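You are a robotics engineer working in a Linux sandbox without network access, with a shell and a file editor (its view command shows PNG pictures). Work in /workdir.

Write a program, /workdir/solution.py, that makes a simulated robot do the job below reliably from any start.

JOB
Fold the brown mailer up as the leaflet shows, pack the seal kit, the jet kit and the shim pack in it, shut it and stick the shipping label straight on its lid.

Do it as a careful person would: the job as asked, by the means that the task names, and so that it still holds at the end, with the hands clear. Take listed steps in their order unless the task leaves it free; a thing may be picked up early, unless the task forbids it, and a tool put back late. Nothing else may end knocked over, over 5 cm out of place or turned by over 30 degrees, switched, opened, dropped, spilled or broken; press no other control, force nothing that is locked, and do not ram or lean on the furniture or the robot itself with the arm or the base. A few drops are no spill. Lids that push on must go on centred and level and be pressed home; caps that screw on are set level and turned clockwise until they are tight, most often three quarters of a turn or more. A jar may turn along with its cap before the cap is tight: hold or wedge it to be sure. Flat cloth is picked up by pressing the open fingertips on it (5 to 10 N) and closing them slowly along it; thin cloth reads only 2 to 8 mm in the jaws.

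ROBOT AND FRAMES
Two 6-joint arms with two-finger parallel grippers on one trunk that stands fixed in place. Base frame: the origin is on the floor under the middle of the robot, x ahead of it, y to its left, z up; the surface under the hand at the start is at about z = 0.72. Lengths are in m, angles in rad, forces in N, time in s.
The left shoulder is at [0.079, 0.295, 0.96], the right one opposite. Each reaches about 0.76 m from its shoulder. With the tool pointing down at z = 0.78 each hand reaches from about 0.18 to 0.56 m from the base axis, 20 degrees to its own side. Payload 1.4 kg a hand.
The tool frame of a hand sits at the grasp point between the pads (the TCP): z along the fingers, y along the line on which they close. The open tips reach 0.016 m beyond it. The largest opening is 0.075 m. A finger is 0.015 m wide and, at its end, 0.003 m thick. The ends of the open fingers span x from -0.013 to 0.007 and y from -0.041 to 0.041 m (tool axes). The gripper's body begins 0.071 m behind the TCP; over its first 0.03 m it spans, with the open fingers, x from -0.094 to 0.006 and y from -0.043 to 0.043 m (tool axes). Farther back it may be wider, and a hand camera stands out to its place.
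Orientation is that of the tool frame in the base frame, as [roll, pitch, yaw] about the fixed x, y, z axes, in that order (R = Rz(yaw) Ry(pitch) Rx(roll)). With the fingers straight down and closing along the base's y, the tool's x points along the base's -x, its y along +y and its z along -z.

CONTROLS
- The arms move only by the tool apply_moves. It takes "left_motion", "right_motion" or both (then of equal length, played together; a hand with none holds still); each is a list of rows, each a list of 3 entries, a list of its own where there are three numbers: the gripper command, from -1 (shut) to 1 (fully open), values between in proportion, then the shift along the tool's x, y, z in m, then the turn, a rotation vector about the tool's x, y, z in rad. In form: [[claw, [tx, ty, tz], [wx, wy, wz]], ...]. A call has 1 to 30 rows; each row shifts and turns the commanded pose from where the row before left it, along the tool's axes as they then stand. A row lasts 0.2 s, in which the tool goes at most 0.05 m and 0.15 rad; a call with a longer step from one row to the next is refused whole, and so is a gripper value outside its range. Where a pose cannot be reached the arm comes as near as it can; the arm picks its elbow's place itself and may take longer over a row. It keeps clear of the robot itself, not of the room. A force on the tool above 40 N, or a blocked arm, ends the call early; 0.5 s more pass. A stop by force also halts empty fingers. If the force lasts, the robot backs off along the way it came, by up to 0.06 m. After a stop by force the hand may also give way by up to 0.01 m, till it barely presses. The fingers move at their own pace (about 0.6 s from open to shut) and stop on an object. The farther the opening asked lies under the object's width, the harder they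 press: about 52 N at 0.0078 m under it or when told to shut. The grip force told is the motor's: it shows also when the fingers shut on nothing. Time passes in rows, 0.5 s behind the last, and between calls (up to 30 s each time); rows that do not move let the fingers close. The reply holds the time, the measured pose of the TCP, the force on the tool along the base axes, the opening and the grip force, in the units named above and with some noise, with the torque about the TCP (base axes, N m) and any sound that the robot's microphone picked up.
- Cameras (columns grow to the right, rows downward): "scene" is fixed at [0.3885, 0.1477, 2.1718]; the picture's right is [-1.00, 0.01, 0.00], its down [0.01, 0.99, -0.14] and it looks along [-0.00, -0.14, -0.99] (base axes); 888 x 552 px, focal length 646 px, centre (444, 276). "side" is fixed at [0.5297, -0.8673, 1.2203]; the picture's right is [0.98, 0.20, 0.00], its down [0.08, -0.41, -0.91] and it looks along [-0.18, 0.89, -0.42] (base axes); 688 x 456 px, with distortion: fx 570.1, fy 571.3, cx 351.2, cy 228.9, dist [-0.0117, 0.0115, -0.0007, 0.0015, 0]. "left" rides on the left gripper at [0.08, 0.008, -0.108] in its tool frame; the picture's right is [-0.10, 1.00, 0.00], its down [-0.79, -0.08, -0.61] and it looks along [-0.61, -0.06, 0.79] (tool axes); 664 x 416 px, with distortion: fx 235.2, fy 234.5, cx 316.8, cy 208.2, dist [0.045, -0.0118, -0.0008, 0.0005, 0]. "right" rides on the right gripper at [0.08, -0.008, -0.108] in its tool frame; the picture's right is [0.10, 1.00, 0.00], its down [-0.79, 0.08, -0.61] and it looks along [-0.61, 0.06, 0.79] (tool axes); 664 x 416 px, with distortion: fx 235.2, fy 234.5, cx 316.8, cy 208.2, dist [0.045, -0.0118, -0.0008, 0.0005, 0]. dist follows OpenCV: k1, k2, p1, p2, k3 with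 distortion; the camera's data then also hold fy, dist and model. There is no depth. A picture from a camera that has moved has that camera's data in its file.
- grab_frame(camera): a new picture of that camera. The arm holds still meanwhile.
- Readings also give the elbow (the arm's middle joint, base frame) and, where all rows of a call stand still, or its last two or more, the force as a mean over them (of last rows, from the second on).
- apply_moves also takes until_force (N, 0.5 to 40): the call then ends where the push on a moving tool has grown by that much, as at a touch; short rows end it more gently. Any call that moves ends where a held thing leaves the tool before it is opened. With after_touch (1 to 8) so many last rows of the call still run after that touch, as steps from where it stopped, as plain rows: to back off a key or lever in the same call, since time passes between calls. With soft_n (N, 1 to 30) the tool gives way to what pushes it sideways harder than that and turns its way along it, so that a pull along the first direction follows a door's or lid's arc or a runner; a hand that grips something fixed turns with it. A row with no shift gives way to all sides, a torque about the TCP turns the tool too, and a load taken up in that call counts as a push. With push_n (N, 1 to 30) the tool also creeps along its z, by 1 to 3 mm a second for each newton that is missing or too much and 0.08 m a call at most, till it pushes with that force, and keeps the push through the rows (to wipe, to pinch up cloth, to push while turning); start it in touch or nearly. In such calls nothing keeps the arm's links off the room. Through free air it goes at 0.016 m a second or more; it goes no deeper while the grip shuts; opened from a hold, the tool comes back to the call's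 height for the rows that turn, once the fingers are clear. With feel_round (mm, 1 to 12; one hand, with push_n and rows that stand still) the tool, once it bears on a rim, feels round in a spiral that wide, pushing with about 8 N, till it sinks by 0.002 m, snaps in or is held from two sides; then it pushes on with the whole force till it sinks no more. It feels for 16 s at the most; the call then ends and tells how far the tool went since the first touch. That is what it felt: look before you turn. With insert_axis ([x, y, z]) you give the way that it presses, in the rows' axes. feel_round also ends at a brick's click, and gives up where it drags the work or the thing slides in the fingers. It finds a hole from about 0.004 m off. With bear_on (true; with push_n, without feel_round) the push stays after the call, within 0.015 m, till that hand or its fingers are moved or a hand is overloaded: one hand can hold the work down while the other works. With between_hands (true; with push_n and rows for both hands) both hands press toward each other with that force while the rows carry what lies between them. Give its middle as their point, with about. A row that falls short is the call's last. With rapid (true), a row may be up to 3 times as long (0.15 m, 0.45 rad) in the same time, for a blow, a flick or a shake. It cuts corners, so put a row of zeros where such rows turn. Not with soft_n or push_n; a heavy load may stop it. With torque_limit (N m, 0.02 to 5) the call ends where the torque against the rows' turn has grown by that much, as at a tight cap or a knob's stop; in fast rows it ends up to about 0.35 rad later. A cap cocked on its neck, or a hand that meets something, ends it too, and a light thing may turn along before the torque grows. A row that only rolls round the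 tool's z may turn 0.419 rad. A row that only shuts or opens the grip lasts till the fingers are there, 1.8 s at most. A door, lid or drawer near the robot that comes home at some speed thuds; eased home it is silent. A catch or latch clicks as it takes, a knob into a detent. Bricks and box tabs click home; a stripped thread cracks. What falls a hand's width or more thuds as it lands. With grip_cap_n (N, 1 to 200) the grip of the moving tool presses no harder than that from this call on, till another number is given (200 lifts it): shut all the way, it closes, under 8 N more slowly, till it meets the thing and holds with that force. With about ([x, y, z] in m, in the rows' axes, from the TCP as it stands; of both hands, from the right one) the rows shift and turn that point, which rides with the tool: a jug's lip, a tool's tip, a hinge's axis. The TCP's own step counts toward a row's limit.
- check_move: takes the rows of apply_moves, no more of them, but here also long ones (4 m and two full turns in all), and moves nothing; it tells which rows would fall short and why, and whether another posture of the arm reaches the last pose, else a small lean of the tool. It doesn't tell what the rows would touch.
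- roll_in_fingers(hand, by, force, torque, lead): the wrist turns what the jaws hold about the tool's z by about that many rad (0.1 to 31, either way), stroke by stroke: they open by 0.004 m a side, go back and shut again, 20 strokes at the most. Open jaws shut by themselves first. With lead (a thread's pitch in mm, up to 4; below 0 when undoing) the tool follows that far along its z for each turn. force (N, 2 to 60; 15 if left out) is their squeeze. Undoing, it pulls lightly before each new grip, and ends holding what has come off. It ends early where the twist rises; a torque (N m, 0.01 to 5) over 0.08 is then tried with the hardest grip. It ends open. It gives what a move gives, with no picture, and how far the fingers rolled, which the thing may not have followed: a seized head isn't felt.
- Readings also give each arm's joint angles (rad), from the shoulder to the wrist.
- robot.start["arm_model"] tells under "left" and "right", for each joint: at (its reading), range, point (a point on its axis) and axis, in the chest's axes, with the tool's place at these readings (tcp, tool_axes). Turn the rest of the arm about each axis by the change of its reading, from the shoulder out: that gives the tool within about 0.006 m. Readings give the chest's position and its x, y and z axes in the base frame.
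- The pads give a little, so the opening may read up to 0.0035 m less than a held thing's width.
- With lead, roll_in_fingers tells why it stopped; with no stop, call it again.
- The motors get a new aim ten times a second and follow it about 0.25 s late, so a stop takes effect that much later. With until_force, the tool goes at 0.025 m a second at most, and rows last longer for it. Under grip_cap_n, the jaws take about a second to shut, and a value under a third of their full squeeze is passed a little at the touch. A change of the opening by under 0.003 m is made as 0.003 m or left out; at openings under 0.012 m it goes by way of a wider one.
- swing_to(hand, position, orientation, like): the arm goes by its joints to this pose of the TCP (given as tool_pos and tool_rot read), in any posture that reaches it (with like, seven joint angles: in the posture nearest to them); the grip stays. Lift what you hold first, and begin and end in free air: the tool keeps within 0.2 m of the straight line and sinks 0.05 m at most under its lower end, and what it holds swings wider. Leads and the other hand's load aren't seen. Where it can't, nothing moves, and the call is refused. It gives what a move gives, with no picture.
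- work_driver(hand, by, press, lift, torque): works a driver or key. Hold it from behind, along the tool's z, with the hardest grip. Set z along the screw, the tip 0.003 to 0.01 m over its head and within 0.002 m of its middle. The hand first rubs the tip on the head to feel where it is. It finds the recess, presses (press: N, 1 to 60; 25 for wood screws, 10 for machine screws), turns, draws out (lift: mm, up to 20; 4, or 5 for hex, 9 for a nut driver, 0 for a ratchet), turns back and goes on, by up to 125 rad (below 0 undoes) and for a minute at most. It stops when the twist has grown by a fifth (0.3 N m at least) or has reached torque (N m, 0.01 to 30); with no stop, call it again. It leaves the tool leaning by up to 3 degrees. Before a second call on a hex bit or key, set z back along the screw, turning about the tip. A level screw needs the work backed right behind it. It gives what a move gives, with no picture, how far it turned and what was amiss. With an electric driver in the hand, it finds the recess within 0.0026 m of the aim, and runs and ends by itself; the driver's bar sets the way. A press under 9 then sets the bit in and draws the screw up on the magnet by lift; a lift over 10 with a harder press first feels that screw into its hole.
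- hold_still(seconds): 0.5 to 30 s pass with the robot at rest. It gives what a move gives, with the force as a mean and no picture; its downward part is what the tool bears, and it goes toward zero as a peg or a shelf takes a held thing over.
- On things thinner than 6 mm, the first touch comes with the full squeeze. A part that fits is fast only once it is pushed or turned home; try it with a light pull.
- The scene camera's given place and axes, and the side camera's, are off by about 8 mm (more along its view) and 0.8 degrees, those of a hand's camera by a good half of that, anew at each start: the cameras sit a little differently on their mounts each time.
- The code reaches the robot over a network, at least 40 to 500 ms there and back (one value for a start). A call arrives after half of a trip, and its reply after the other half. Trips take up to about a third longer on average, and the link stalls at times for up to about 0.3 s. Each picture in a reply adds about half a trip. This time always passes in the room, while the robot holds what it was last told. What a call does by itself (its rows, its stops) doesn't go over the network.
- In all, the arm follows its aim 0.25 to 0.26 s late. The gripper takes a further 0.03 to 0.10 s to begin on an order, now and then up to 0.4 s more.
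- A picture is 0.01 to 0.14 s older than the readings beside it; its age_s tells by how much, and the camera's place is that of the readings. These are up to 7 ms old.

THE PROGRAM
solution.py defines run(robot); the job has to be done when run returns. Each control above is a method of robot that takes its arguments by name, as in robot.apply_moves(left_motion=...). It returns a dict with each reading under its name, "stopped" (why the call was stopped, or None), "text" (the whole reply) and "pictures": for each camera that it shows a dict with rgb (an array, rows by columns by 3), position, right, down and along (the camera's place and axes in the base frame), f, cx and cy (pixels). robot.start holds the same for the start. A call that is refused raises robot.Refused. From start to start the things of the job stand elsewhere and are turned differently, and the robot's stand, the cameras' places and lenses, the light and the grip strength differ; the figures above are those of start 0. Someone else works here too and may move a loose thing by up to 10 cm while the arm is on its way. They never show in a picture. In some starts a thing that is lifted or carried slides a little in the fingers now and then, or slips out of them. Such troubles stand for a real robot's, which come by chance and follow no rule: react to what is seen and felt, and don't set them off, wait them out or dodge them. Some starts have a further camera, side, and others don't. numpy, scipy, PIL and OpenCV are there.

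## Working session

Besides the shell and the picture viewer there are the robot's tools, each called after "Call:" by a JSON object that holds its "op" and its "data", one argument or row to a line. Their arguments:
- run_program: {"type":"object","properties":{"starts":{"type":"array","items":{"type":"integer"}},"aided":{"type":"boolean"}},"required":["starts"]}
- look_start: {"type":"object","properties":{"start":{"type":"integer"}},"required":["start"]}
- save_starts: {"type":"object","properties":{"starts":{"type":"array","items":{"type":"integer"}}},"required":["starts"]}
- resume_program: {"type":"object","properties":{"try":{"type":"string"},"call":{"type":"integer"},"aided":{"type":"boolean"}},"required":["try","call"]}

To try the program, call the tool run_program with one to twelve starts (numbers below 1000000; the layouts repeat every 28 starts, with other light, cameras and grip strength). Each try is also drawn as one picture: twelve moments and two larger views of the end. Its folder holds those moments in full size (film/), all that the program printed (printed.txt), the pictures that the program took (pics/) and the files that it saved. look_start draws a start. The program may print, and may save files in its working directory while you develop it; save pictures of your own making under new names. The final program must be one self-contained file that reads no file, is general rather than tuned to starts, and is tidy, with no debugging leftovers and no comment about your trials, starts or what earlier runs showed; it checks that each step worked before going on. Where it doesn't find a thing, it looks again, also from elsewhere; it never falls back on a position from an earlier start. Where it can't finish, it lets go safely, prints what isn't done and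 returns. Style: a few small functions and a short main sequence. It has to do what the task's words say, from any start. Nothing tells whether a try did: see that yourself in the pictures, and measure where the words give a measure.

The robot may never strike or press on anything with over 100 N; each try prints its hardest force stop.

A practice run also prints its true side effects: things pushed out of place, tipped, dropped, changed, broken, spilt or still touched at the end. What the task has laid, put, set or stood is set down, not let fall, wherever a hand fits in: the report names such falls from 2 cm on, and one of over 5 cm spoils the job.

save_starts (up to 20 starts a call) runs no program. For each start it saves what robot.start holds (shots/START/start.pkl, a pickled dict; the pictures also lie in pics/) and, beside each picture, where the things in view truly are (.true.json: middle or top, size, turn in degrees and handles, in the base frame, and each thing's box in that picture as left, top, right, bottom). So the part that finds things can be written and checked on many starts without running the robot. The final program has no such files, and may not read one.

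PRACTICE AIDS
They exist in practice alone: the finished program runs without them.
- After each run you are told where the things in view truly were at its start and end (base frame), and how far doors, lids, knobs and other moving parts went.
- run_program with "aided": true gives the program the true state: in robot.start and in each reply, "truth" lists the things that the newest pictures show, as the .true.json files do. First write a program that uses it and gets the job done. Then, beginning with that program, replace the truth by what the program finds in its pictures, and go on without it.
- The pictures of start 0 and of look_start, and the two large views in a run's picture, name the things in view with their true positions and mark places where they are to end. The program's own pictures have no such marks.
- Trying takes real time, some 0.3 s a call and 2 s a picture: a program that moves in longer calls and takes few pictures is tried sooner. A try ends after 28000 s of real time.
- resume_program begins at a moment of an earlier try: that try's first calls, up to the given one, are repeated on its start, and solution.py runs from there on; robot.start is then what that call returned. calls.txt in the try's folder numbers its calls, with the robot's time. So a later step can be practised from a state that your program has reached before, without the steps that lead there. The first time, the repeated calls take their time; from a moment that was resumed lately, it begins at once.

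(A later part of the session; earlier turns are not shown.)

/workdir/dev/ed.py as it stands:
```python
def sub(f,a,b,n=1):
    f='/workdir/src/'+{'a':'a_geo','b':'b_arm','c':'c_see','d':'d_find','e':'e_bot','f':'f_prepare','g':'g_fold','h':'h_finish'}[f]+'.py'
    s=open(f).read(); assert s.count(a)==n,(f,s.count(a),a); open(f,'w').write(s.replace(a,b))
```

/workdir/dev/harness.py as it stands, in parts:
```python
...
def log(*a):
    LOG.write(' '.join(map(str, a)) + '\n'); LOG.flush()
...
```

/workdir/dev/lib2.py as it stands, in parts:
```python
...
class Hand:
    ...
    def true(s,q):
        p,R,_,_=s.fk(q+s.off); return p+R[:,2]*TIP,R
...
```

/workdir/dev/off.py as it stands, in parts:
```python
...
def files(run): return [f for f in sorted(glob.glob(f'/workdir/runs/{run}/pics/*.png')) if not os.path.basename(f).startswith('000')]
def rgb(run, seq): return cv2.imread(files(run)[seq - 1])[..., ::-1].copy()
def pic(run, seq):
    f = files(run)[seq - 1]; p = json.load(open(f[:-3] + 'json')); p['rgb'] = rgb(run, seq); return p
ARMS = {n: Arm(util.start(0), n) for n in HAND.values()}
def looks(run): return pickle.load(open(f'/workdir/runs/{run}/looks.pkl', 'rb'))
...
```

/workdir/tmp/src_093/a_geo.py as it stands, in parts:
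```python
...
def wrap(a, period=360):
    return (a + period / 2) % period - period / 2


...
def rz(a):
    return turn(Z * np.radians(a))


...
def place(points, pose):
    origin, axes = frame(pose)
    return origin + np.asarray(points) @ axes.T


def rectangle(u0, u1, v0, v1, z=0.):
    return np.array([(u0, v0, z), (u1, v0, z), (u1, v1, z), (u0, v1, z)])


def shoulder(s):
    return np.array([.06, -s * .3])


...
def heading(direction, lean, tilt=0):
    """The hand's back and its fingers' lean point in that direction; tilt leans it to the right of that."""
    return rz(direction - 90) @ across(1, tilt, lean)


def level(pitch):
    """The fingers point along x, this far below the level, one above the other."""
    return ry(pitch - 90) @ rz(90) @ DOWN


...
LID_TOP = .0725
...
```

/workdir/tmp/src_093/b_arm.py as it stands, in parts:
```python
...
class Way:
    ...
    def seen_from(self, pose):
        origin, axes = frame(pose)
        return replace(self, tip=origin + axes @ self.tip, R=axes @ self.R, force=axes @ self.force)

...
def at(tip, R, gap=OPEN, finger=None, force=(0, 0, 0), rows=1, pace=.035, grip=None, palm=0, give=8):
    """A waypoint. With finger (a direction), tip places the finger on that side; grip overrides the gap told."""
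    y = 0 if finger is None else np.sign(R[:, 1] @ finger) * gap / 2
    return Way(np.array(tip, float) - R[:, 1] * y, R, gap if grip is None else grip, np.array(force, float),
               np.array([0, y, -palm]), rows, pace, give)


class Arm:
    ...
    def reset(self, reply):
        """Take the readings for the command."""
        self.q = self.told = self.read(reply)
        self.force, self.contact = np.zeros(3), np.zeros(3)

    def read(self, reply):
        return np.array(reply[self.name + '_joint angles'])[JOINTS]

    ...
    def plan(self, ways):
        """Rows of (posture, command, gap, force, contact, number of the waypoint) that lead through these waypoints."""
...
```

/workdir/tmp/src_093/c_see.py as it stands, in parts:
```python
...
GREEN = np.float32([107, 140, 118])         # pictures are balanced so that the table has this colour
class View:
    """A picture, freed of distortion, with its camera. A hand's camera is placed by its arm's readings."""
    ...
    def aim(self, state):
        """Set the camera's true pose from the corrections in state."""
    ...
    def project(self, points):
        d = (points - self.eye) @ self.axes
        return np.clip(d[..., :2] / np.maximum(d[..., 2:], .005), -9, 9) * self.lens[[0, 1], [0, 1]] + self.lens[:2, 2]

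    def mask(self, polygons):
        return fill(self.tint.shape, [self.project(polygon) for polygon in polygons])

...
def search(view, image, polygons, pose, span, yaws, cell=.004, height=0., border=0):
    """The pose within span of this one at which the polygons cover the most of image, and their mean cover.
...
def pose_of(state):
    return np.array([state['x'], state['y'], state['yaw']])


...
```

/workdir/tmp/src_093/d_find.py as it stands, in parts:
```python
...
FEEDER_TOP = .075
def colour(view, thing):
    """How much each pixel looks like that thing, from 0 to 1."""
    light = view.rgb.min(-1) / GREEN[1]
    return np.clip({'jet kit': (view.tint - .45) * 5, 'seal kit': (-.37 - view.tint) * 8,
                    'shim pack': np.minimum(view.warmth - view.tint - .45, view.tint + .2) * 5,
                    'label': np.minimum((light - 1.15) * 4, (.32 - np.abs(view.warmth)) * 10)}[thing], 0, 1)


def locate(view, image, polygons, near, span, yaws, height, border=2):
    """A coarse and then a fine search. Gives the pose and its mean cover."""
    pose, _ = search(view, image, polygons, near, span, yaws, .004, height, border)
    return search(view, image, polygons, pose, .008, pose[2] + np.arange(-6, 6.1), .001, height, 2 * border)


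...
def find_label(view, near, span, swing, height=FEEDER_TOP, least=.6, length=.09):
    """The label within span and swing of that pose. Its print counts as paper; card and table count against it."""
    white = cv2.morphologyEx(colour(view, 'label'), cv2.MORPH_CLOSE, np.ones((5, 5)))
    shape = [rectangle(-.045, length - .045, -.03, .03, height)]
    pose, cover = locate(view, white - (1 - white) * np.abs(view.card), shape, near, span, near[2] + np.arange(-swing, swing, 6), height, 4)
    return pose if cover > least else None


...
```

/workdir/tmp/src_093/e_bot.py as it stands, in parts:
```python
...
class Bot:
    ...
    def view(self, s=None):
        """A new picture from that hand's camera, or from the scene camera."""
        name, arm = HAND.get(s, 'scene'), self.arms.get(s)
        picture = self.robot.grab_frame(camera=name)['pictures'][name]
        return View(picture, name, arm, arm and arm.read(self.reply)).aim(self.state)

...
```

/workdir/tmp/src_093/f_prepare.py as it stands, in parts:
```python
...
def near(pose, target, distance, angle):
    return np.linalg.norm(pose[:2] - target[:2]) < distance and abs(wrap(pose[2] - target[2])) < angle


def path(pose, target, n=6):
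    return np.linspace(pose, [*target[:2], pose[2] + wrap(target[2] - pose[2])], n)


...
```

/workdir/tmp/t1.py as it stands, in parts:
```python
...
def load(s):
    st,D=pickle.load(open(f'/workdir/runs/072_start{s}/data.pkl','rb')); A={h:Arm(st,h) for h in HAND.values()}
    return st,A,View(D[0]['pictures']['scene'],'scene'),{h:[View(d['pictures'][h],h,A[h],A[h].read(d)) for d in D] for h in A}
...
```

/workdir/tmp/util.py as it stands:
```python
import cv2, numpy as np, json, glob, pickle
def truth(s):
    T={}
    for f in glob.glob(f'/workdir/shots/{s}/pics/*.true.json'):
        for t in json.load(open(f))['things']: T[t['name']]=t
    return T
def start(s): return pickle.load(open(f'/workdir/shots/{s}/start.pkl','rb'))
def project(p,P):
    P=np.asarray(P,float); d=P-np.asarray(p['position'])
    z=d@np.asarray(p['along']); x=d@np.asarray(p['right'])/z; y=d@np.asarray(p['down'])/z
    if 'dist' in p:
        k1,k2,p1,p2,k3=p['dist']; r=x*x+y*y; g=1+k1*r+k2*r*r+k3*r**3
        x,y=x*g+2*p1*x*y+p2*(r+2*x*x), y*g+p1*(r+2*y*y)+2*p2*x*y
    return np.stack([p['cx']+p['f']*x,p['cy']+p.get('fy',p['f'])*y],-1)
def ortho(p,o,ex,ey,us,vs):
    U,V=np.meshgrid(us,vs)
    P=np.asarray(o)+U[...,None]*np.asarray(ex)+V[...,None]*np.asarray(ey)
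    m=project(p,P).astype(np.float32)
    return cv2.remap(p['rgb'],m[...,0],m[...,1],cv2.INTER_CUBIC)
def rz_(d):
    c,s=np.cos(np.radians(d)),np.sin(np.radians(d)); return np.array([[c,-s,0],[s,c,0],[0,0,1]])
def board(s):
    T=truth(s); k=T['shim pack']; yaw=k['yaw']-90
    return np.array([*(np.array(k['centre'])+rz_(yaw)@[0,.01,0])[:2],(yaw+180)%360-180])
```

```bash
cd /workdir; cat dev/harness.py; ls runs/093_start3 | head -30; ls runs/093_start3/pics | wc -l; dev/sm 093_start3 17 | cut -c1-220 | head -30
```

```text
# ================================================================ development harness
import pickle, traceback, time, copy, glob, os, sys
T0 = time.time()
OPT = dict(resume=None, first=None, last=99, then=None, snap=())
LOG = None
SHORT = {'front wall': 'F', 'back wall': 'B', 'lid': 'LID', 'tuck': 'TK'}
def ab(n): return SHORT.get(n, ''.join(w[0] for w in n.split()))
def log(*a):
    LOG.write(' '.join(map(str, a)) + '\n'); LOG.flush()
def mm(x, k=1000): return ','.join(f'{a * k:.0f}' for a in x)
def where():
    fs = [f for f in traceback.extract_stack() if f.filename.endswith('solution.py') and f.lineno < NLINES and f.name not in ('go', 'play', 'travel', 'move', 'run', 'until', '<lambda>', '<listcomp>', '<genexpr>', 'view', 'stand_back')]
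    return '/'.join(f.name for f in fs[-2:]) + f':{fs[-1].lineno}' if fs else '-'
class Spy:
    def __init__(s, robot):
        s.r = robot; s.n = 0; s.start = robot.start; s.Refused = robot.Refused; s.T = {}; s.shown = {}; s.npic = 0; s.t = 0; s.last = 0, 0; s.take(robot.start)
    def take(s, r):
        s.t = r.get('time_s', s.t)
        for t in r.get('truth', []):
            n = t['name'].replace('brown mailer ', '').replace('lid wing', 'wing').replace('lid tuck', 'tuck').replace('tuck flap', 'tuck')
            s.T[n] = dict(t, n=s.n)
    def __getattr__(s, k):
        def f(**a):
            s.n += 1
            try: r = getattr(s.r, k)(**a)
            except s.Refused as e:
                log(s.n, 'REFUSED', k, e); raise
            s.take(r)
            if k == 'grab_frame':
                s.npic += 1
                p = r['pictures'][a['camera']]; p['seq'] = s.npic
            if k == 'check_move' and 'short' in r['text']: log(s.n, 'check', where(), r['text'][:150].replace('\n', ' '))
            if k == 'apply_moves':
                s.last = s.n, r['time_s']
                extra = ' '.join(l for l in r['text'].split('\n') if l and not l.startswith(('left_', 'right_', 'time_s', 'chest', 'left joints', 'right joints', 'truth', 'stops so far', 'stopped in')))[:200]
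                if extra or r['stopped']: log(s.n, '!!', where(), (r['stopped'] or '')[:90], extra)
            return r
        return f
    def changes(s, bot):
        o = []
        for n, t in s.T.items():
            if n == 'brown mailer':
                d = rz(-bot.state['yaw']) @ (np.array(t['centre']) - [*bot.pose[:2], TABLE])
                o.insert(0, f"M{mm(d)}/{wrap(t['yaw'] - bot.state['yaw']):.0f}" + (f"/T{t['tilt']}" if t['tilt'] else ''))
            elif 'now' in t and abs(t['now'] - s.shown.get(n, 0)) > 1.4:
                o.append(f"{ab(n)}={t['now']:.0f}"); s.shown[n] = t['now']
        return ' '.join(o)
_go, _track, _View, _look, _survey = Bot.go, track, View.__init__, Bot.look, survey
def go(bot, ways, poses=(), **options):
    try: _go(bot, ways, poses, **options)
    except Upset as e:
        log(bot.robot.n, 'UPSET', where(), str(e)[:40], bot.robot.changes(bot)); raise
    o = []; origin, axes = frame(bot.pose)
    for s in ways:
        a = bot.arms[s]; p = a.tip(a.read(bot.reply))[0]
        o.append(f"{a.name[0].upper()} {mm(axes.T @ (p - origin))} e{mm(axes.T @ (p - a.tip(a.q)[0]))} F{mm(axes.T @ bot.reply[a.name + '_force'], 1)} w{bot.width(s) * 1000:.0f}" + (' r' + mm(axes.T @ turn_vector(a.tip(a.read(bot.reply))[1] @ a.tip(a.q)[1].T), 57.3) if OPT.get('rot') else ''))
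    wh = where()
    if 'latch' in wh and bot.robot.T:
        s = next(iter(ways)); a, b, c = (bot.robot.T[f'{HAND[s]} {k}']['now'] for k in ('outer wall', 'wall top', 'inner wall'))
        o.append(f"TAB {103.5 + 70.8 * cos(a) + 6.7 * cos(a + b) + 72.5 * cos(a + b + c):.1f},{1.35 + 70.8 * sin(a) + 6.7 * sin(a + b) + 72.5 * sin(a + b + c):.2f} o{a:.1f} t{b:.1f} B{bot.robot.T['back wall']['now']:.1f} gap {bot.arms[s].gap * 1000:.1f}>{bot.width(s) * 1000:.1f} g{bot.reply[HAND[s] + '_gripper_force']:.0f}")
    if any(k in wh for k in OPT['snap']):
        for c in OPT.get('cams', ['side']):
            try: bot.robot.grab_frame(camera=c); o.append(f'pic{bot.robot.npic}')
            except Exception: pass
    log(bot.robot.n, f'{bot.robot.t:.0f}s', wh, *o, bot.robot.changes(bot))
Bot.go = go
def view_init(v, picture, name, arm=None, q=None):
    _View(v, picture, name, arm, q); v.meta = ({k: x for k, x in picture.items() if k != 'rgb'}, name, q)
View.__init__ = view_init
LOOKS = []
def track(views, state, choices, span):
    t = time.process_time(); new = _track(views, state, choices, span); spy = BOT.robot
    LOOKS.append(dict(views=[v.meta for v in views], state=dict(state), choices=choices, span=span, new=new, truth=copy.deepcopy(spy.T), n=spy.n, where=where()))
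    pickle.dump(LOOKS, open('looks.pkl', 'wb'))
    if new is None: log('   LOOK failed'); return new
    o = [f"{ab(k)} {state[k]:.0f}>{new[k]:.0f}" + (f"({spy.T[k]['now']:.0f}{'?' * (spy.T[k]['n'] < spy.n - 3)})" if k in spy.T else '') for k in dict.fromkeys(k for c in choices for k in c[0])]
    t_ = spy.T.get('brown mailer'); e = ''
    if t_: e = f"err {mm(pose_of(new)[:2] - t_['centre'][:2])}/{wrap(new['yaw'] - t_['yaw']):.1f}"
    log(f"   LOOK#{len(LOOKS) - 1} pic{spy.npic} {mm(pose_of(new)[:2])}/{new['yaw']:.1f} moved {mm((pose_of(new) - pose_of(state))[:2])}/{new['yaw'] - state['yaw']:.1f} {e}", *o, f'cpu {time.process_time() - t:.1f}')
    return new
def look(bot, *a, **k):
    _look(bot, *a, **k); checkpoint(bot, 'c'); log('   ck', bot.robot.last[0])
Bot.look = look
TRUE = {'board': 'parts order board', 'label': 'shipping label'}
def survey(bot, *names):
    v = _survey(bot, *names); o = []
    for n in names:
        p, t = bot.things[n], bot.robot.T.get(TRUE.get(n, n))
        o.append(f"{n} {mm(p[:2])}/{p[2]:.0f}" + (f" err {mm(p[:2] - t['centre'][:2])}/{wrap(p[2] - t['yaw'], 90):.0f} z{t['centre'][2] - TABLE:.3f} T{t['tilt']}" if t else ''))
    log(f'   SURVEY pic{bot.robot.npic}', *o); return v
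for _n in ('find_board', 'find_kit', 'find_label'):
    def _f(*a, _g=globals()[_n], _n=_n, **k):
        r = _g(*a, **k)
        if a[0].arm or _n == 'find_label': log('   ', _n, a[0].name, f'pic{BOT.robot.npic}', None if r is None else f'{mm(r[:2])}/{r[2]:.0f}')
        return r
    globals()[_n] = _f
_Upset = Upset.__init__
def upset_init(e, *a):
    _Upset(e, *a)
    if LOG and 'reach' not in str(a) and 'row' not in str(a): log('   raise', *a, where())
Upset.__init__ = upset_init
STEP = [0]
def checkpoint(bot, name):
    d = {k: v for k, v in vars(bot).items() if k not in ('robot', 'arms', 'reply', 'last')}
    pickle.dump((d, {s: vars(a) for s, a in bot.arms.items()}, {k: v for k, v in bot.reply.items() if k != 'pictures'}, bot.robot.last[0], STEP[0], bot.robot.T), open(f'ck_{name}_{bot.robot.last[1]}.pkl', 'wb'))
def run(robot):
    global LOG, BOT
    LOG = open('log.txt', 'w'); spy = Spy(robot); first = 0
    if OPT['resume']:
        cks = [pickle.load(open(f, 'rb')) for f in sorted(glob.glob(f"/workdir/runs/*/ck_*_{robot.start['time_s']}.pkl"))]
        d, arms, reply, spy.n, first, spy.T = [c for c in cks if np.allclose(c[2]['left_joint angles'], robot.start['left_joint angles'], atol=.003)][-1]
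        spy.last = spy.n, robot.start['time_s']
        bot = Bot.__new__(Bot); vars(bot).update(d, robot=spy, reply=reply, arms={s: Arm.__new__(Arm) for s in arms})
        for s in arms: vars(bot.arms[s]).update(arms[s])
        vars(bot).setdefault('last', {}); vars(bot).setdefault('clicks', 0); vars(bot).setdefault('busy', 1)
    else:
        bot = Bot(spy)
    BOT = bot; first = first if OPT['first'] is None else OPT['first']
    try:
        if OPT['then']: OPT['then'](bot)
        for i, (name, step) in list(enumerate(STEPS))[first:OPT['last'] + 1]:
            STEP[0] = i; log(f'==== {i} {name} call {spy.last[0]} sim {spy.t:.0f} real {time.time() - T0:.0f}')
            if i: checkpoint(bot, f's{i}')
            step(bot)
            if i == 0: log('   CAL', *[f"{n} {np.round(corrections(bot.state, n) * ([1000] * 3 + [1] * 9 + [1000] * 3), 1).tolist()}" for n in ('scene', 'right', 'left')], f'line {bot.line:.3f} front {table_front(bot):.3f}')
        STEP[0] += 1; checkpoint(bot, f's{STEP[0]}'); log(f'==== END call {spy.n} sim {spy.t:.0f} real {time.time() - T0:.0f}')
        print('done', spy.n, round(spy.t))
    except (GiveUp, Upset, robot.Refused) as e:
        log('==== FAILED', STEP[0], repr(e)); print('FAILED step', STEP[0], str(e)[:100], spy.n, round(spy.t))
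        if not OPT.get('stay'): bot.back_off()
    except Exception:
        log(traceback.format_exc()); print(traceback.format_exc()[-400:])
    log('TRUTH', *[f"{ab(n)}={t['now']:.0f}" for n, t in spy.T.items() if 'now' in t])
calls.txt
ck_c_108.1.pkl
ck_c_131.2.pkl
ck_c_154.1.pkl
ck_c_177.1.pkl
ck_c_200.7.pkl
ck_c_219.2.pkl
ck_c_238.2.pkl
ck_c_256.8.pkl
ck_c_288.7.pkl
ck_c_310.4.pkl
ck_c_328.5.pkl
ck_c_343.9.pkl
ck_c_370.9.pkl
ck_c_400.9.pkl
ck_c_430.7.pkl
ck_c_448.9.pkl
ck_c_460.2.pkl
ck_c_504.9.pkl
ck_c_51.8.pkl
ck_c_519.7.pkl
ck_c_571.1.pkl
ck_c_590.0.pkl
ck_c_630.0.pkl
ck_c_666.9.pkl
ck_c_67.9.pkl
ck_c_703.8.pkl
ck_c_737.7.pkl
ck_c_772.5.pkl
ck_c_789.8.pkl
246
==== 17 stick the label on call 381 sim 839 real 2364
    find_label right pic118 720,-126/-2
    find_label scene pic119 None
   raise the label is not in the hand stick_label/aim_label:1560
==== FAILED 17 Upset('the label is not in the hand')
TRUTH liw=96 B=91 lwt=84 lbe=90 low=90 F=89 rbe=90 row=90 LID=92 rwt=85 riw=94 rw=90 rfe=90 lw=89 TK=88 lfe=90
```

```bash
cd /workdir; cat dev/fnd.py; cat dev/off.py; cat dev/lg; cat dev/sm
```

```text
"""finders on the saved starts' first pictures and on a run's surveys"""
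import sys; sys.path.insert(0,'/workdir/dev')
import off
from off import *
import re
_l=off.locate; C=[]
def loc(*a,**k):
    r=_l(*a,**k); C.append(r[1]); return r
off.locate=loc
def show(p,t,per): return 'None' if p is None else f'{np.linalg.norm(p[:2]-t[:2])*1000:.0f}/{wrap(p[2]-t[2],per):.0f}'
o={}
for s in range(48):
    st=util.start(s); T=util.truth(s); v=View(st['pictures']['scene'],'scene').aim({})
    m=T['brown mailer']; state={'x':m['centre'][0],'y':m['centre'][1],'yaw':m['yaw']}
    tp=lambda n,d=0:np.array([*T[n]['centre'][:2],T[n]['yaw']+d])
    for k in KITS: o.setdefault(k,[]).append((show(find_kit(v,k,(.45,.2,0),.4),tp(k),180),C[-1]))
    o.setdefault('board',[]).append((show(find_board(v,state,util.board(s)+[.03,-.03,9],.2,0),util.board(s),360),C[-1]))
    o.setdefault('label',[]).append((show(find_label(v,(.5,-.38,0),.25,90),tp('shipping label',90),180),C[-1]))
for k,r in o.items(): print(k,' '.join(f'{c*100:.0f}:{e}' for e,c in sorted(r,key=lambda x:x[1])))
"""offline access to a run's pictures: from off import *"""
import sys, glob, json, pickle, os, time
sys.path.insert(0, '/workdir/tmp')
exec(''.join(open(f).read() for f in sorted(glob.glob('/workdir/src/*.py'))))
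import util
def files(run): return [f for f in sorted(glob.glob(f'/workdir/runs/{run}/pics/*.png')) if not os.path.basename(f).startswith('000')]
def rgb(run, seq): return cv2.imread(files(run)[seq - 1])[..., ::-1].copy()
def pic(run, seq):
    f = files(run)[seq - 1]; p = json.load(open(f[:-3] + 'json')); p['rgb'] = rgb(run, seq); return p
ARMS = {n: Arm(util.start(0), n) for n in HAND.values()}
def looks(run): return pickle.load(open(f'/workdir/runs/{run}/looks.pkl', 'rb'))
def views(run, L):
    return [View({**m, 'rgb': rgb(run, m['seq'])}, name, ARMS.get(name), q).aim(L['state']) for m, name, q in L['views']]
def overlay(vs, state, out, scale=1, crop=True):
    ims = []
    for v in vs:
        v.aim(state); im = np.clip(v.rgb, 0, 255).astype(np.uint8)[..., ::-1].copy()
        P = [v.project(place(o, pose_of(state))) for o in outlines(state)]
        for p in P: cv2.polylines(im, [np.round(p * 16).astype(np.int32)], True, (255, 0, 255), 1, cv2.LINE_AA, 4)
        if v.name == 'scene':
            c = np.concatenate(P).mean(0).astype(int); im = cv2.resize(im[max(c[1] - 104, 0):max(c[1] - 104, 0) + 208, c[0] - 166:c[0] + 166], (664, 416))
        ims.append(im)
    cv2.imwrite(out, cv2.resize(np.hstack(ims), None, fx=scale, fy=scale, interpolation=cv2.INTER_AREA))
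#!/bin/bash
# full log of steps: dev/lg RUN_START first [last]
sed -n "/==== $2 /,/==== $((${3:-$2}+1)) /p" /workdir/runs/$1/log.txt | grep -vE "/look:| look:|^   ck|back_off|stops so far" | sed 's/ cpu.*//; s/ [a-z_]*\/\([a-z_]*:\)/ \1/' | cut -c1-190
#!/bin/bash
# summary of a run's log: dev/sm RUN_START [first step]
sed -n "/==== ${2:-0} /,\$p" /workdir/runs/$1*/log.txt | grep -E "====|LOOK|SURVEY|!!|UPSET|raise|find_|check|REFUSED|Error|TRUTH" | grep -v "None | stops" | sed 's/ cpu.*//' | cut -c1-${3:-170}
```

```bash
cd /workdir; for s in 1 3 6 8 9 11 12 14 15 16 17 20; do echo "S$s: $(grep -E 'SURVEY.*label' runs/093_start$s/log.txt | head -1 | cut -c1-150)"; done; cd dev; python - <<'E'
from off import *
import glob
run='093_start3'
fs=files(run)
print([os.path.basename(f) for f in fs[:13]])
im=rgb(run,12)
a=rgb(run,118)
im=cv2.resize(im,(669,416))
cv2.imwrite('/workdir/tmp/o.png',np.hstack([im,a])[...,::-1])
E
```

```text
S1:    SURVEY pic12 label 534,-316/31 err -19,2/0 z0.075 T0 board 564,422/-8
S3:    SURVEY pic12 label 738,-144/-20 err 267,186/-15 z0.075 T0 board 364,319/89 err -8,5/1 z0.014 T0
S6:    SURVEY pic12 label 491,-309/-12 err -14,1/1 z0.075 T0 board 496,391/-147
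S8:    SURVEY pic13 label 455,-404/24 err -3,5/-1 z0.075 T0 board 499,295/-52 err -7,4/0 z0.014 T0
S9:    SURVEY pic12 label 755,-282/-31 err 323,108/-1 z0.075 T0 board 456,219/-75 err 8,-6/-0 z0.014 T0
S11:    SURVEY pic12 label 574,-358/17 err -3,3/-1 z0.075 T0 board 545,368/171 err -5,1/-0 z0.014 T0
S12:    SURVEY pic12 label 612,-499/33 err -2,-2/-1 z0.075 T0 board 563,197/-162 err 3,-4/-0 z0.014 T0
S14:    SURVEY pic12 label 521,-447/-22 err -19,2/0 z0.075 T0 board 579,189/109 err -19,0/0 z0.014 T0
S15:    SURVEY pic12 label 506,-309/-6 err -3,-4/0 z0.075 T0 board 465,350/-51 err 6,-7/-0 z0.014 T0
S16:    SURVEY pic24 label 410,-405/-26 err -19,4/-1 z0.075 T0 board 361,153/-23 err -16,3/-0 z0.014 T0
S17:    SURVEY pic13 label 346,-348/-28 err -20,3/2 z0.075 T0 board 477,268/-77 err -25,3/1 z0.014 T0
S20:    SURVEY pic12 label 498,-444/17 err -1,0/-1 z0.075 T0 board 494,301/80 err 2,-3/-1 z0.014 T0
['002_scene.png', '003_right.png', '004_left.png', '006_right.png', '007_left.png', '010_right.png', '011_left.png', '013_right.png', '014_left.png', '017_right.png', '018_left.png', '021_scene.png', '025_left.png']
```

View /workdir/tmp/o.png

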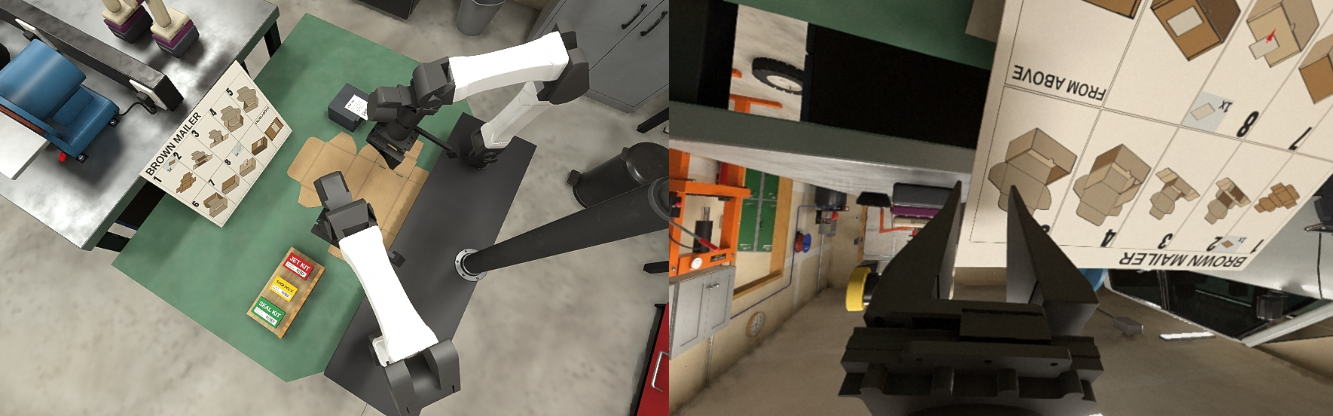

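```bash
cd /workdir; for s in 1 8 11 20; do dev/sm 093_start$s 17 | grep -E "find_label|LOOK" | head -5 | cut -c1-120; done; cd dev; python - <<'E'
from off import *
import re
rows=[]
for s in (1,8,11,20):
    run=f'093_start{s}'
    L=open(f'/workdir/runs/{run}/log.txt').read().split('==== 17')[1]
    ps=[int(x) for x in re.findall(r'find_label \w+ pic(\d+)',L)]
    look=looks(run)
    st=[l for l in look if 'stick_label' in l['where']][0]['new']
    ims=[rgb(run,ps[0])[:,100:560]]
    for p in ps[1:3]:
        v=View(pic(run,p),'scene').aim(st); c=v.project(np.array([st['x'],st['y'],.8])).astype(int)
        ims.append(cv2.resize(rgb(run,p)[c[1]-52:c[1]+52,c[0]-52:c[0]+52],(416,416),interpolation=cv2.INTER_CUBIC))
    rows.append(np.hstack(ims))
cv2.imwrite('/workdir/tmp/o.png',cv2.resize(np.vstack(rows)[...,::-1],None,fx=.75,fy=.75,interpolation=cv2.INTER_AREA))
E
```

```text
    find_label right pic114 534,-318/31
    find_label scene pic115 419,-10/6
   LOOK#31 pic118 409,2/-92.6 moved -4,-1/-2.8 err -18,1/0.4 LID 89>89(91?)
    find_label scene pic119 411,-20/-3
    find_label scene pic12 574,-358/17
    find_label right pic117 456,-404/26
    find_label scene pic118 423,-15/-5
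   LOOK#31 pic121 407,7/-93.9 moved -7,-1/-2.7 err -5,6/0.1 LID 89>95(91?)
    find_label scene pic122 411,-13/-11
    find_label right pic115 576,-359/17
    find_label scene pic116 410,-12/6
   LOOK#31 pic119 402,2/-96.1 moved -5,0/-3.3 err -3,4/-0.1 LID 87>95(91?)
    find_label scene pic120 397,-22/-15
    find_label right pic121 500,-444/17
    find_label scene pic122 420,-23/-4
   LOOK#34 pic125 405,1/-94.1 moved -5,-1/-2.3 err 1,-0/-0.1 LID 89>95(91?)
    find_label scene pic126 407,-22/-9
```

View /workdir/tmp/o.png

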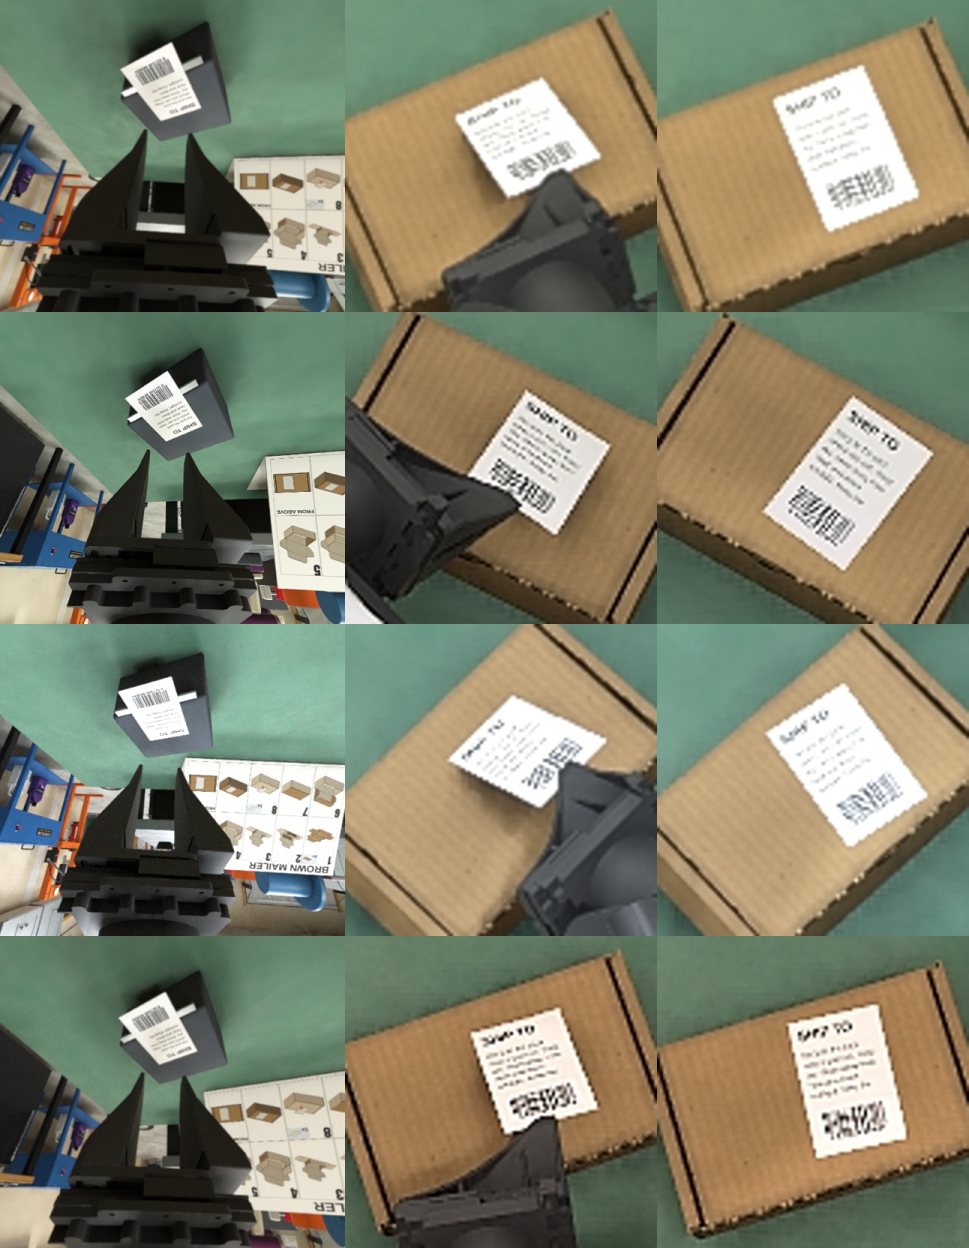

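```bash
cd /workdir; dev/lg 093_start8 17 17 | cut -c1-150; dev/lg 093_start20 17 17 | cut -c1-150;  python - <<'E'
import json
for t in json.load(open('/workdir/shots/8/pics/000_scene.true.json')) if 0 else []: pass
import glob
f=glob.glob('/workdir/shots/8/**/*scene*.true.json',recursive=True)[0]
d=json.load(open(f))
d=d if isinstance(d,list) else d.get('things',d)
for t in d:
    if 'label' in t['name']: print(t)
E
```

```text
==== 17 stick the label on call 386 sim 894 real 2531
390 899s peel_label:1529 R 404,18,167 e0,-1,2 F-0,-2,0 w30 M6,5,1/0
    find_label right pic117 456,-404/26
394 909s peel_label:1546 R 434,2,164 e0,-3,-1 F-1,2,-2 w0 M6,5,1/0
395 913s aim_label:1557 R 20,-32,124 e0,1,2 F0,0,0 w0 M6,5,1/0
    find_label scene pic118 423,-15/-5
397 916s stick_label:1580 R 17,-30,89 e-1,3,13 F-0,0,3 w0 M7,5,1/0
399 924s stick_label:1581 L 20,-0,75 e-0,-0,2 F1,5,12 w0 M7,4,1/0
400 927s stick_label:1584 R 20,-50,79 e3,5,1 F-1,1,-1 w10 M7,4,1/0
401 929s stick_label:1585 R 88,-70,106 e0,-0,-1 F-6,1,-2 w10 M7,4,1/0
402 932s stick_label:1586 R 90,-40,134 e0,-0,1 F1,-3,-1 w0 M7,4,1/0
403 936s stick_label:1587 L -62,2,71 e-2,2,-1 F-0,0,15 w0 M7,4,1/0
404 941s stick_label:1589 R 23,-40,128 e3,1,-5 F2,-5,-0 w0 M7,-3,1/-3
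405 943s stick_label:1591 L -128,-2,150 e2,-2,-2 F0,-2,-1 w0 M7,-3,1/-3
   LOOK#31 pic121 407,7/-93.9 moved -7,-1/-2.7 err -5,6/0.1 LID 89>95(91?)
    find_label scene pic122 411,-13/-11
==== 18 put the board back call 406 sim 946 real 2688
==== 17 stick the label on call 398 sim 863 real 2475
402 868s peel_label:1529 R 432,72,164 e-2,-0,-1 F-1,-3,-1 w30 M-1,-1,1/-0
    find_label right pic121 500,-444/17
406 877s peel_label:1546 R 458,56,163 e-0,-1,-2 F1,3,-3 w0 M-1,-1,1/-0
407 881s aim_label:1557 R 20,-33,121 e-0,-0,-2 F0,-0,0 w0 M-1,-1,1/-0
    find_label scene pic122 420,-23/-4
409 884s stick_label:1580 R 17,-32,87 e0,1,10 F1,-0,2 w0 M-1,-1,1/-0
411 892s stick_label:1581 L 18,-3,74 e-2,-3,1 F0,-3,14 w0 M0,-1,1/-0
412 895s stick_label:1584 R 19,-52,77 e2,3,-1 F0,2,-1 w10 M0,-1,1/-0
413 896s stick_label:1585 R 87,-71,107 e0,-1,-1 F-3,1,-1 w10 M0,-1,1/-0
414 899s stick_label:1586 R 90,-40,134 e-0,-0,1 F1,-2,0 w0 M0,-1,1/-0
415 903s stick_label:1587 L -63,2,73 e-3,2,0 F1,1,17 w0 M0,-1,1/-0
416 908s stick_label:1589 R 22,-41,131 e2,-0,-2 F0,-1,-1 w0 M1,-6,1/-2
417 910s stick_label:1591 L -129,-3,146 e1,-3,-6 F-0,1,-1 w0 M1,-6,1/-2
   LOOK#34 pic125 405,1/-94.1 moved -5,-1/-2.3 err 1,-0/-0.1 LID 89>95(91?)
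    find_label scene pic126 407,-22/-9
==== 18 put the board back call 418 sim 913 real 2639
{'name': 'shipping label', 'centre': [0.458, -0.409, 0.795], 'size': [0.06, 0.09, 0.0], 'yaw': -65.0, 'tilt': 0, 'foot_top_z': [0.794, 0.796], 'box': [652, 298, 691, 350]}
```

```bash
cd /workdir/dev; python - <<'E'
from off import *
arm=ARMS['right']
print(np.degrees(arm.range).round().tolist())
def label_grip(x, z, gap, pitch, yaw, **o): return at((x, 0, z), rz(yaw) @ level(pitch), gap, **o)
for s in range(28):
    T=util.truth(s)['shipping label']; seen=np.array([*T['centre'][:2],wrap(T['yaw']+90,180)])
    ray=seen[:2]-shoulder(1); stand=(*seen[:2],np.degrees(np.arctan2(ray[1],ray[0])))
    arm.reset(util.start(0))
    over = at((-.03, 0, FEEDER_TOP + .09), heading(0, np.interp(np.linalg.norm(ray), [.45, .6], [20, 40])), .03)
    arm.rows(arm.plan([over.seen_from(stand)]))
    o=[]
    for pitch in (25,32,40,46,55):
        ok=[]
        for yaw in range(0,-41,-10):
            ways=[label_grip(x, FEEDER_TOP + z, .03, pitch, yaw) for x,z in [(-.065,.09),(-.065,.015),(-.033,0),(-.05,.09)]]
            try: pl=arm.plan([replace(w,give=2).seen_from(seen) for w in ways]); ok.append(yaw)
            except Upset: pass
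        o.append(f'{pitch}:{ok[0] if ok else "x"}')
    print(s,(seen*[1000,1000,1]).round(),'bear',round(stand[2]),' '.join(o))
E
```

```text
[[-146.0, 171.0], [-86.0, 116.0], [4.0, 173.0], [-86.0, 86.0], [4.0, 176.0], [-116.0, 116.0]]
0 [ 422. -358.  -23.] bear -9 25:0 32:0 40:0 46:0 55:0
1 [ 553. -318.   31.] bear -2 25:0 32:-10 40:-10 46:-10 55:-10
2 [ 530. -442.    7.] bear -17 25:0 32:0 40:0 46:0 55:0
3 [ 471. -330.   -5.] bear -4 25:-10 32:0 40:0 46:0 55:0
4 [ 556. -417.   17.] bear -13 25:0 32:0 40:-10 46:-10 55:-10
5 [ 434. -404.    7.] bear -16 25:0 32:0 40:0 46:0 55:0
6 [ 505. -310.  -13.] bear -1 25:0 32:0 40:0 46:0 55:0
7 [ 517. -283.  -22.] bear 2 25:0 32:0 40:0 46:0 55:0
8 [ 458. -409.   25.] bear -15 25:-20 32:-20 40:-20 46:-20 55:-20
9 [ 432. -390.  -30.] bear -14 25:0 32:0 40:0 46:0 55:0
10 [ 515. -383.   -6.] bear -10 25:0 32:0 40:0 46:0 55:0
11 [ 577. -361.   18.] bear -7 25:0 32:0 40:0 46:0 55:0
12 [ 614. -497.   34.] bear -20 25:-20 32:-30 40:-30 46:-30 55:-30
13 [ 431. -324.    3.] bear -4 25:-20 32:-20 40:0 46:0 55:0
14 [ 540. -449.  -22.] bear -17 25:0 32:0 40:0 46:0 55:0
15 [ 509. -305.   -6.] bear -1 25:0 32:0 40:0 46:0 55:0
16 [ 429. -409.  -25.] bear -16 25:0 32:0 40:0 46:0 55:0
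17 [ 366. -351.  -30.] bear -9 25:0 32:0 40:0 46:0 55:0
18 [ 570. -438.   16.] bear -15 25:0 32:0 40:-10 46:-10 55:-10
19 [ 470. -406.   24.] bear -14 25:-10 32:-20 40:-20 46:-20 55:-20
20 [ 499. -444.   18.] bear -18 25:-10 32:-10 40:-10 46:-10 55:-20
21 [ 510. -350.   -2.] bear -6 25:0 32:0 40:0 46:0 55:0
22 [ 511. -470.   11.] bear -21 25:0 32:-10 40:-10 46:-10 55:-10
23 [ 407. -502.   20.] bear -30 25:-30 32:-30 40:-30 46:-30 55:-30
24 [ 529. -328.   22.] bear -3 25:0 32:0 40:0 46:0 55:0
25 [ 469. -250.   14.] bear 7 25:-10 32:0 40:0 46:0 55:0
26 [ 478. -471.   22.] bear -22 25:-20 32:-20 40:-20 46:-20 55:-20
27 [ 481. -431.  -12.] bear -17 25:0 32:0 40:0 46:0 55:0
```

```bash
cd /workdir/dev; python - <<'E'
from off import *
o=[]
for s in range(48):
    st=util.start(s); T=util.truth(s)['shipping label']; v=View(st['pictures']['scene'],'scene').aim({})
    seen=np.array([*T['centre'][:2],wrap(T['yaw']+90,180)])
    p=find_label(v,seen,.04,12)
    if p is None: continue
    def stat(poly):
        m=v.mask([place(poly,p)])>0
        return [np.median(x[m]) for x in (v.rgb[...,1]/GREEN[1],v.tint,v.warmth)]
    o.append(stat(rectangle(.055,.085,-.04,.04,.075))+stat(rectangle(-.04,.04,-.025,.025,.075)))
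o=np.array(o); print(len(o)); print(np.percentile(o,[0,10,50,90,100],axis=0).round(2))
import re
for s in (1,6,8,11,14,15,16,17,20):
    run=f'093_start{s}'
    L=open(f'/workdir/runs/{run}/log.txt').read().split('==== 17')[1]
    n=int(re.findall(r'find_label right pic(\d+)',L)[0]); v=View(pic(run,n),'scene')
    w=colour(v,'label')[:170,200:460]; ys,xs=np.nonzero(w>.9); c=int(np.median(ys)),int(np.median(xs))+200
    m=np.zeros(v.tint.shape,bool); m[c[0]-40:c[0]+50,c[1]-50:c[1]+60]=1; m&=(v.rgb[...,1]<.75*GREEN[1])&(v.warmth<.03)
    print(s,m.sum(),[round(float(np.median(x[m])),2) for x in (v.rgb[...,1]/GREEN[1],v.tint,v.warmth)])
E
```

```text
45
[[ 0.65 -0.07 -0.08  1.57 -0.04 -0.05]
 [ 0.67 -0.07 -0.07  1.66 -0.02 -0.03]
 [ 0.69 -0.05 -0.06  1.88  0.01  0.01]
 [ 0.71 -0.04 -0.05  2.08  0.03  0.03]
 [ 1.82  0.03  0.08  2.16  0.04  0.08]]
1 3103 [0.66, -0.06, -0.03]
6 2770 [0.62, -0.05, -0.04]
8 3525 [0.66, -0.04, -0.04]
11 2791 [0.65, -0.05, -0.04]
14 2849 [0.62, -0.05, -0.05]
15 3368 [0.64, -0.04, -0.03]
16 3405 [0.65, -0.05, -0.04]
17 2666 [0.62, -0.05, -0.04]
20 3411 [0.64, -0.04, -0.04]
```

```bash
cd /workdir/dev; cat ed.py; cat > /tmp/x.py <<'E'
from ed import sub
sub('d', """                    'label': np.minimum((light - 1.15) * 4, (.32 - np.abs(view.warmth)) * 10)}[thing], 0, 1)""",
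"""                    'label': np.minimum((light - 1.15) * 4, (.32 - np.abs(view.warmth)) * 10),
                    'feeder': np.minimum((.3 - np.abs(light - .62)) * 7, (.04 - view.warmth) * 20), 'card': view.card}[thing], 0, 1)""")
sub('d', '''def find_label(view, near, span, swing, height=FEEDER_TOP, least=.6, length=.09):
    """The label within span and swing of that pose. Its print counts as paper; card and table count against it."""
    white = cv2.morphologyEx(colour(view, 'label'), cv2.MORPH_CLOSE, np.ones((5, 5)))
    shape = [rectangle(-.045, length - .045, -.03, .03, height)]
    pose, cover = locate(view, white - (1 - white) * np.abs(view.card), shape, near, span, near[2] + np.arange(-swing, swing, 6), height, 4)
    return pose if cover > least else None
''', '''def find_label(view, near, span, swing, ground='feeder', shape=LABEL + FEEDER_TOP * Z):
    """The label, or that part of it, within span and swing of that pose: printed white paper with that ground around it."""
    white = cv2.morphologyEx(colour(view, 'label'), cv2.MORPH_CLOSE, np.ones((5, 5)))
    image = white - (1 - white) * np.maximum(colour(view, ground), .3 * np.abs(view.card))
    pose, cover = locate(view, image, [shape], near, span, near[2] + np.arange(-swing, swing, 6), shape[:, 2].mean(), 4)
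    return pose if cover > .95 else None
''')
sub('d', """FEEDER = rectangle(""", """LABEL = rectangle(-.045, .045, -.03, .03)
FEEDER = rectangle(""")
sub('f', "find_label(view, (.5, -.38, 0), .25, 90, least=.85)", "find_label(view, (.5, -.38, 0), .25, 90)")
E
PYTHONPATH=. python /tmp/x.py; python - <<'E'
import off
from off import *
import re
_l=off.locate; C=[]
def loc(*a,**k):
    r=_l(*a,**k); C.append(r); return r
off.locate=loc
def show(p,t,per): return 'None' if p is None else f'{np.linalg.norm(p[:2]-t[:2])*1000:.0f}/{wrap(p[2]-t[2],per):.0f}'
o=[]
for s in range(48):
    st=util.start(s); T=util.truth(s)['shipping label']; v=View(st['pictures']['scene'],'scene').aim({})
    seen=np.array([*T['centre'][:2],wrap(T['yaw']+90,180)])
    find_label(v,(.5,-.38,0),.25,90); o.append((C[-1][1],show(C[-1][0],seen,180),s))
print(' '.join(f'{c*100:.0f}:{e}' for c,e,s in sorted(o)))
for s in (1,3,6,8,9,11,12,14,15,16,17,20):
    run=f'093_start{s}'; T=util.truth(s)['shipping label']; seen=np.array([*T['centre'][:2],wrap(T['yaw']+90,180)])
    L=open(f'/workdir/runs/{run}/log.txt').read(); st=looks(run)[0]['state'] if s!=12 else {}
    n=int(re.findall(r'find_label scene pic(\d+)',L)[0]); v=View(pic(run,n),'scene').aim(st)
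    find_label(v,(.5,-.38,0),.25,90); o=f'{s} survey {C[-1][1]:.2f} {show(C[-1][0],seen,180)}'
    m=re.findall(r'find_label right pic(\d+)',L)
    if m and s!=3:
        v=View(pic(run,int(m[0])),'scene').aim({}); find_label(v,seen,.03,18); o+=f' hand {C[-1][1]:.2f} {show(C[-1][0],seen,180)}'
        n=int(re.findall(r'find_label scene pic(\d+)',L)[-1]); st=[l for l in looks(run) if 'stick_label' in l['where']][0]['new']
        v=View(pic(run,n),'scene').aim(st); t=np.array([*place((.02,0,0),pose_of(st))[:2],st['yaw']+90]); find_label(v,t,.05,30,'card',LABEL+LID_TOP*Z); o+=f' lid {C[-1][1]:.2f} {show(C[-1][0],t,180)}'
        n=int(re.findall(r'find_label scene pic(\d+)',L)[-2]); st=[l for l in looks(run) if 'stick_label' in l['where']][0]['state']
        v=View(pic(run,n),'scene').aim(st); t=np.array([*place((.02,0,0),pose_of(st))[:2],st['yaw']+90])
        find_label(v,t,.02,18,'card',rectangle(.01,.022,-.03,.03,LID_TOP+.005)); p=C[-1][0]; o+=f' end {C[-1][1]:.2f} {(rz(-t[2])@(p-t)*[1000,1000,1]).round()}'
    print(o)
E
```

```text
def sub(f,a,b,n=1):
    f='/workdir/src/'+{'a':'a_geo','b':'b_arm','c':'c_see','d':'d_find','e':'e_bot','f':'f_prepare','g':'g_fold','h':'h_finish'}[f]+'.py'
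    s=open(f).read(); assert s.count(a)==n,(f,s.count(a),a); open(f,'w').write(s.replace(a,b))
75:32/3 76:303/-15 76:301/-48 80:117/-36 86:154/-79 87:176/-61 89:139/-65 92:4/-1 100:11/4 105:16/-1 111:29/0 115:23/1 116:15/3 118:14/-1 118:2/0 119:17/1 119:17/1 120:28/-2 121:31/1 121:41/2 121:14/-1 121:28/0 121:16/-2 121:9/2 122:22/0 122:9/2 122:4/1 122:6/1 122:18/0 122:8/0 122:16/1 122:21/2 123:17/-1 123:20/-1 123:11/-1 123:9/0 123:14/-1 123:17/0 123:24/-1 123:21/0 124:5/0 124:17/-1 125:8/-1 125:24/0 125:6/-1 125:8/0 126:13/0 126:4/0
1 survey 1.23 18/0 hand 0.96 13/0 lid 1.39 4/0 end 1.33 [13.  3.  2.]
3 survey 1.00 10/-1
6 survey 1.23 13/1 hand 1.02 12/4 lid 1.40 3/0 end 1.35 [14.  2.  0.]
8 survey 1.26 6/-1 hand 1.14 3/-1 lid 1.39 5/-7 end 1.32 [18.  2. -7.]
9 survey 0.94 10/-3
11 survey 1.22 4/-1 hand 0.92 4/0 lid 1.39 5/-9 end 1.30 [8. 1. 1.]
12 survey 1.21 9/2
14 survey 1.21 17/2 hand 1.03 11/2 lid 1.39 4/-2 end 1.33 [14. -2.  0.]
15 survey 1.23 4/0 hand 1.17 7/0 lid 1.40 4/1 end 1.36 [11.  1.  1.]
16 survey 1.22 19/-1 hand 1.07 29/-1 lid -0.06 29/-5 end 1.34 [10. -1.  1.]
17 survey 1.23 20/2 hand 1.07 17/2 lid 1.39 3/1 end 1.32 [ 7. -0.  0.]
20 survey 1.24 1/-1 hand 1.13 7/-1 lid 1.39 4/-5 end 1.32 [16. -3. -4.]
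```

```bash
cd /workdir; dev/sm 093_start16 17 | cut -c1-150 | head -20; cd dev; python - <<'E'
from off import *
import re
run='093_start16'; L=open(f'/workdir/runs/{run}/log.txt').read()
ns=[int(x) for x in re.findall(r'find_label scene pic(\d+)',L)]; print(ns)
cv2.imwrite('/workdir/tmp/o.png',cv2.resize(rgb(run,ns[-1])[...,::-1],None,fx=.8,fy=.8))
E
```

```text
==== 17 stick the label on call 408 sim 866 real 2448
    find_label right pic132 412,-406/-26
    find_label scene pic133 420,-16/-5
   LOOK#32 pic136 409,7/-96.1 moved -9,1/-5.2 err -19,5/-0.1 LID 90>89(91?)
    find_label scene pic137 410,-12/-6
==== 18 put the board back call 428 sim 914 real 2600
   LOOK#33 pic140 409,-91/-92.3 moved 0,4/-2.3 err -19,4/-0.3
   SURVEY pic142 board 401,351/-10 err -16,3/-1 z0.014 T0
    find_board left pic143 399,349/-9
   SURVEY pic144 board 364,157/-21 err -16,2/-0 z0.014 T0
==== END call 455 sim 957 real 2686
TRUTH liw=103 lwt=76 low=90 lbe=90 lfe=90 lw=89 B=91 F=89 row=90 rbe=90 rwt=85 rfe=90 riw=95 LID=92 rw=90 TK=88
[23, 133, 137]
```

View /workdir/tmp/o.png

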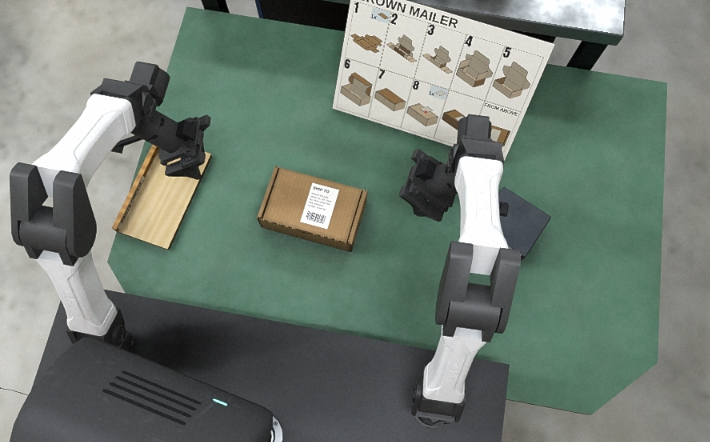

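```bash
cd /workdir/dev; python - <<'E'
from off import *
run='093_start16'
st=[l for l in looks(run) if 'stick_label' in l['where']][0]['new']
v=View(pic(run,137),'scene').aim(st); t=np.array([*place((.02,0,0),pose_of(st))[:2],st['yaw']+90])
print(t)
white = cv2.morphologyEx(colour(v, 'label'), cv2.MORPH_CLOSE, np.ones((5, 5)))
image = white - (1 - white) * np.maximum(colour(v, 'card'), .3 * np.abs(v.card))
sh=LABEL+LID_TOP*Z
print(search(v,image,[sh],t,.05,t[2]+np.arange(-30,30,6),.004,LID_TOP,4))
p,_=search(v,image,[sh],t,.05,t[2]+np.arange(-30,30,6),.004,LID_TOP,4)
print(search(v,image,[sh],p,.008,p[2]+np.arange(-6,6.1),.001,LID_TOP,8))
print(find_label(v,t,.05,30,'card',sh))
cv2.imwrite('/workdir/tmp/o.png',cv2.resize(np.clip(image[150:380,280:520]*100+128,0,255).astype(np.uint8),None,fx=2,fy=2))
E
```

```text
[ 4.09180037e-01 -1.15014743e-01  1.42108547e-14]
(array([ 3.93180037e-01, -1.35014743e-01,  1.42108547e-14]), np.float32(0.17982893))
(array([ 0.38518004, -0.13201474, -5.        ]), np.float32(-0.055554297))
None
```

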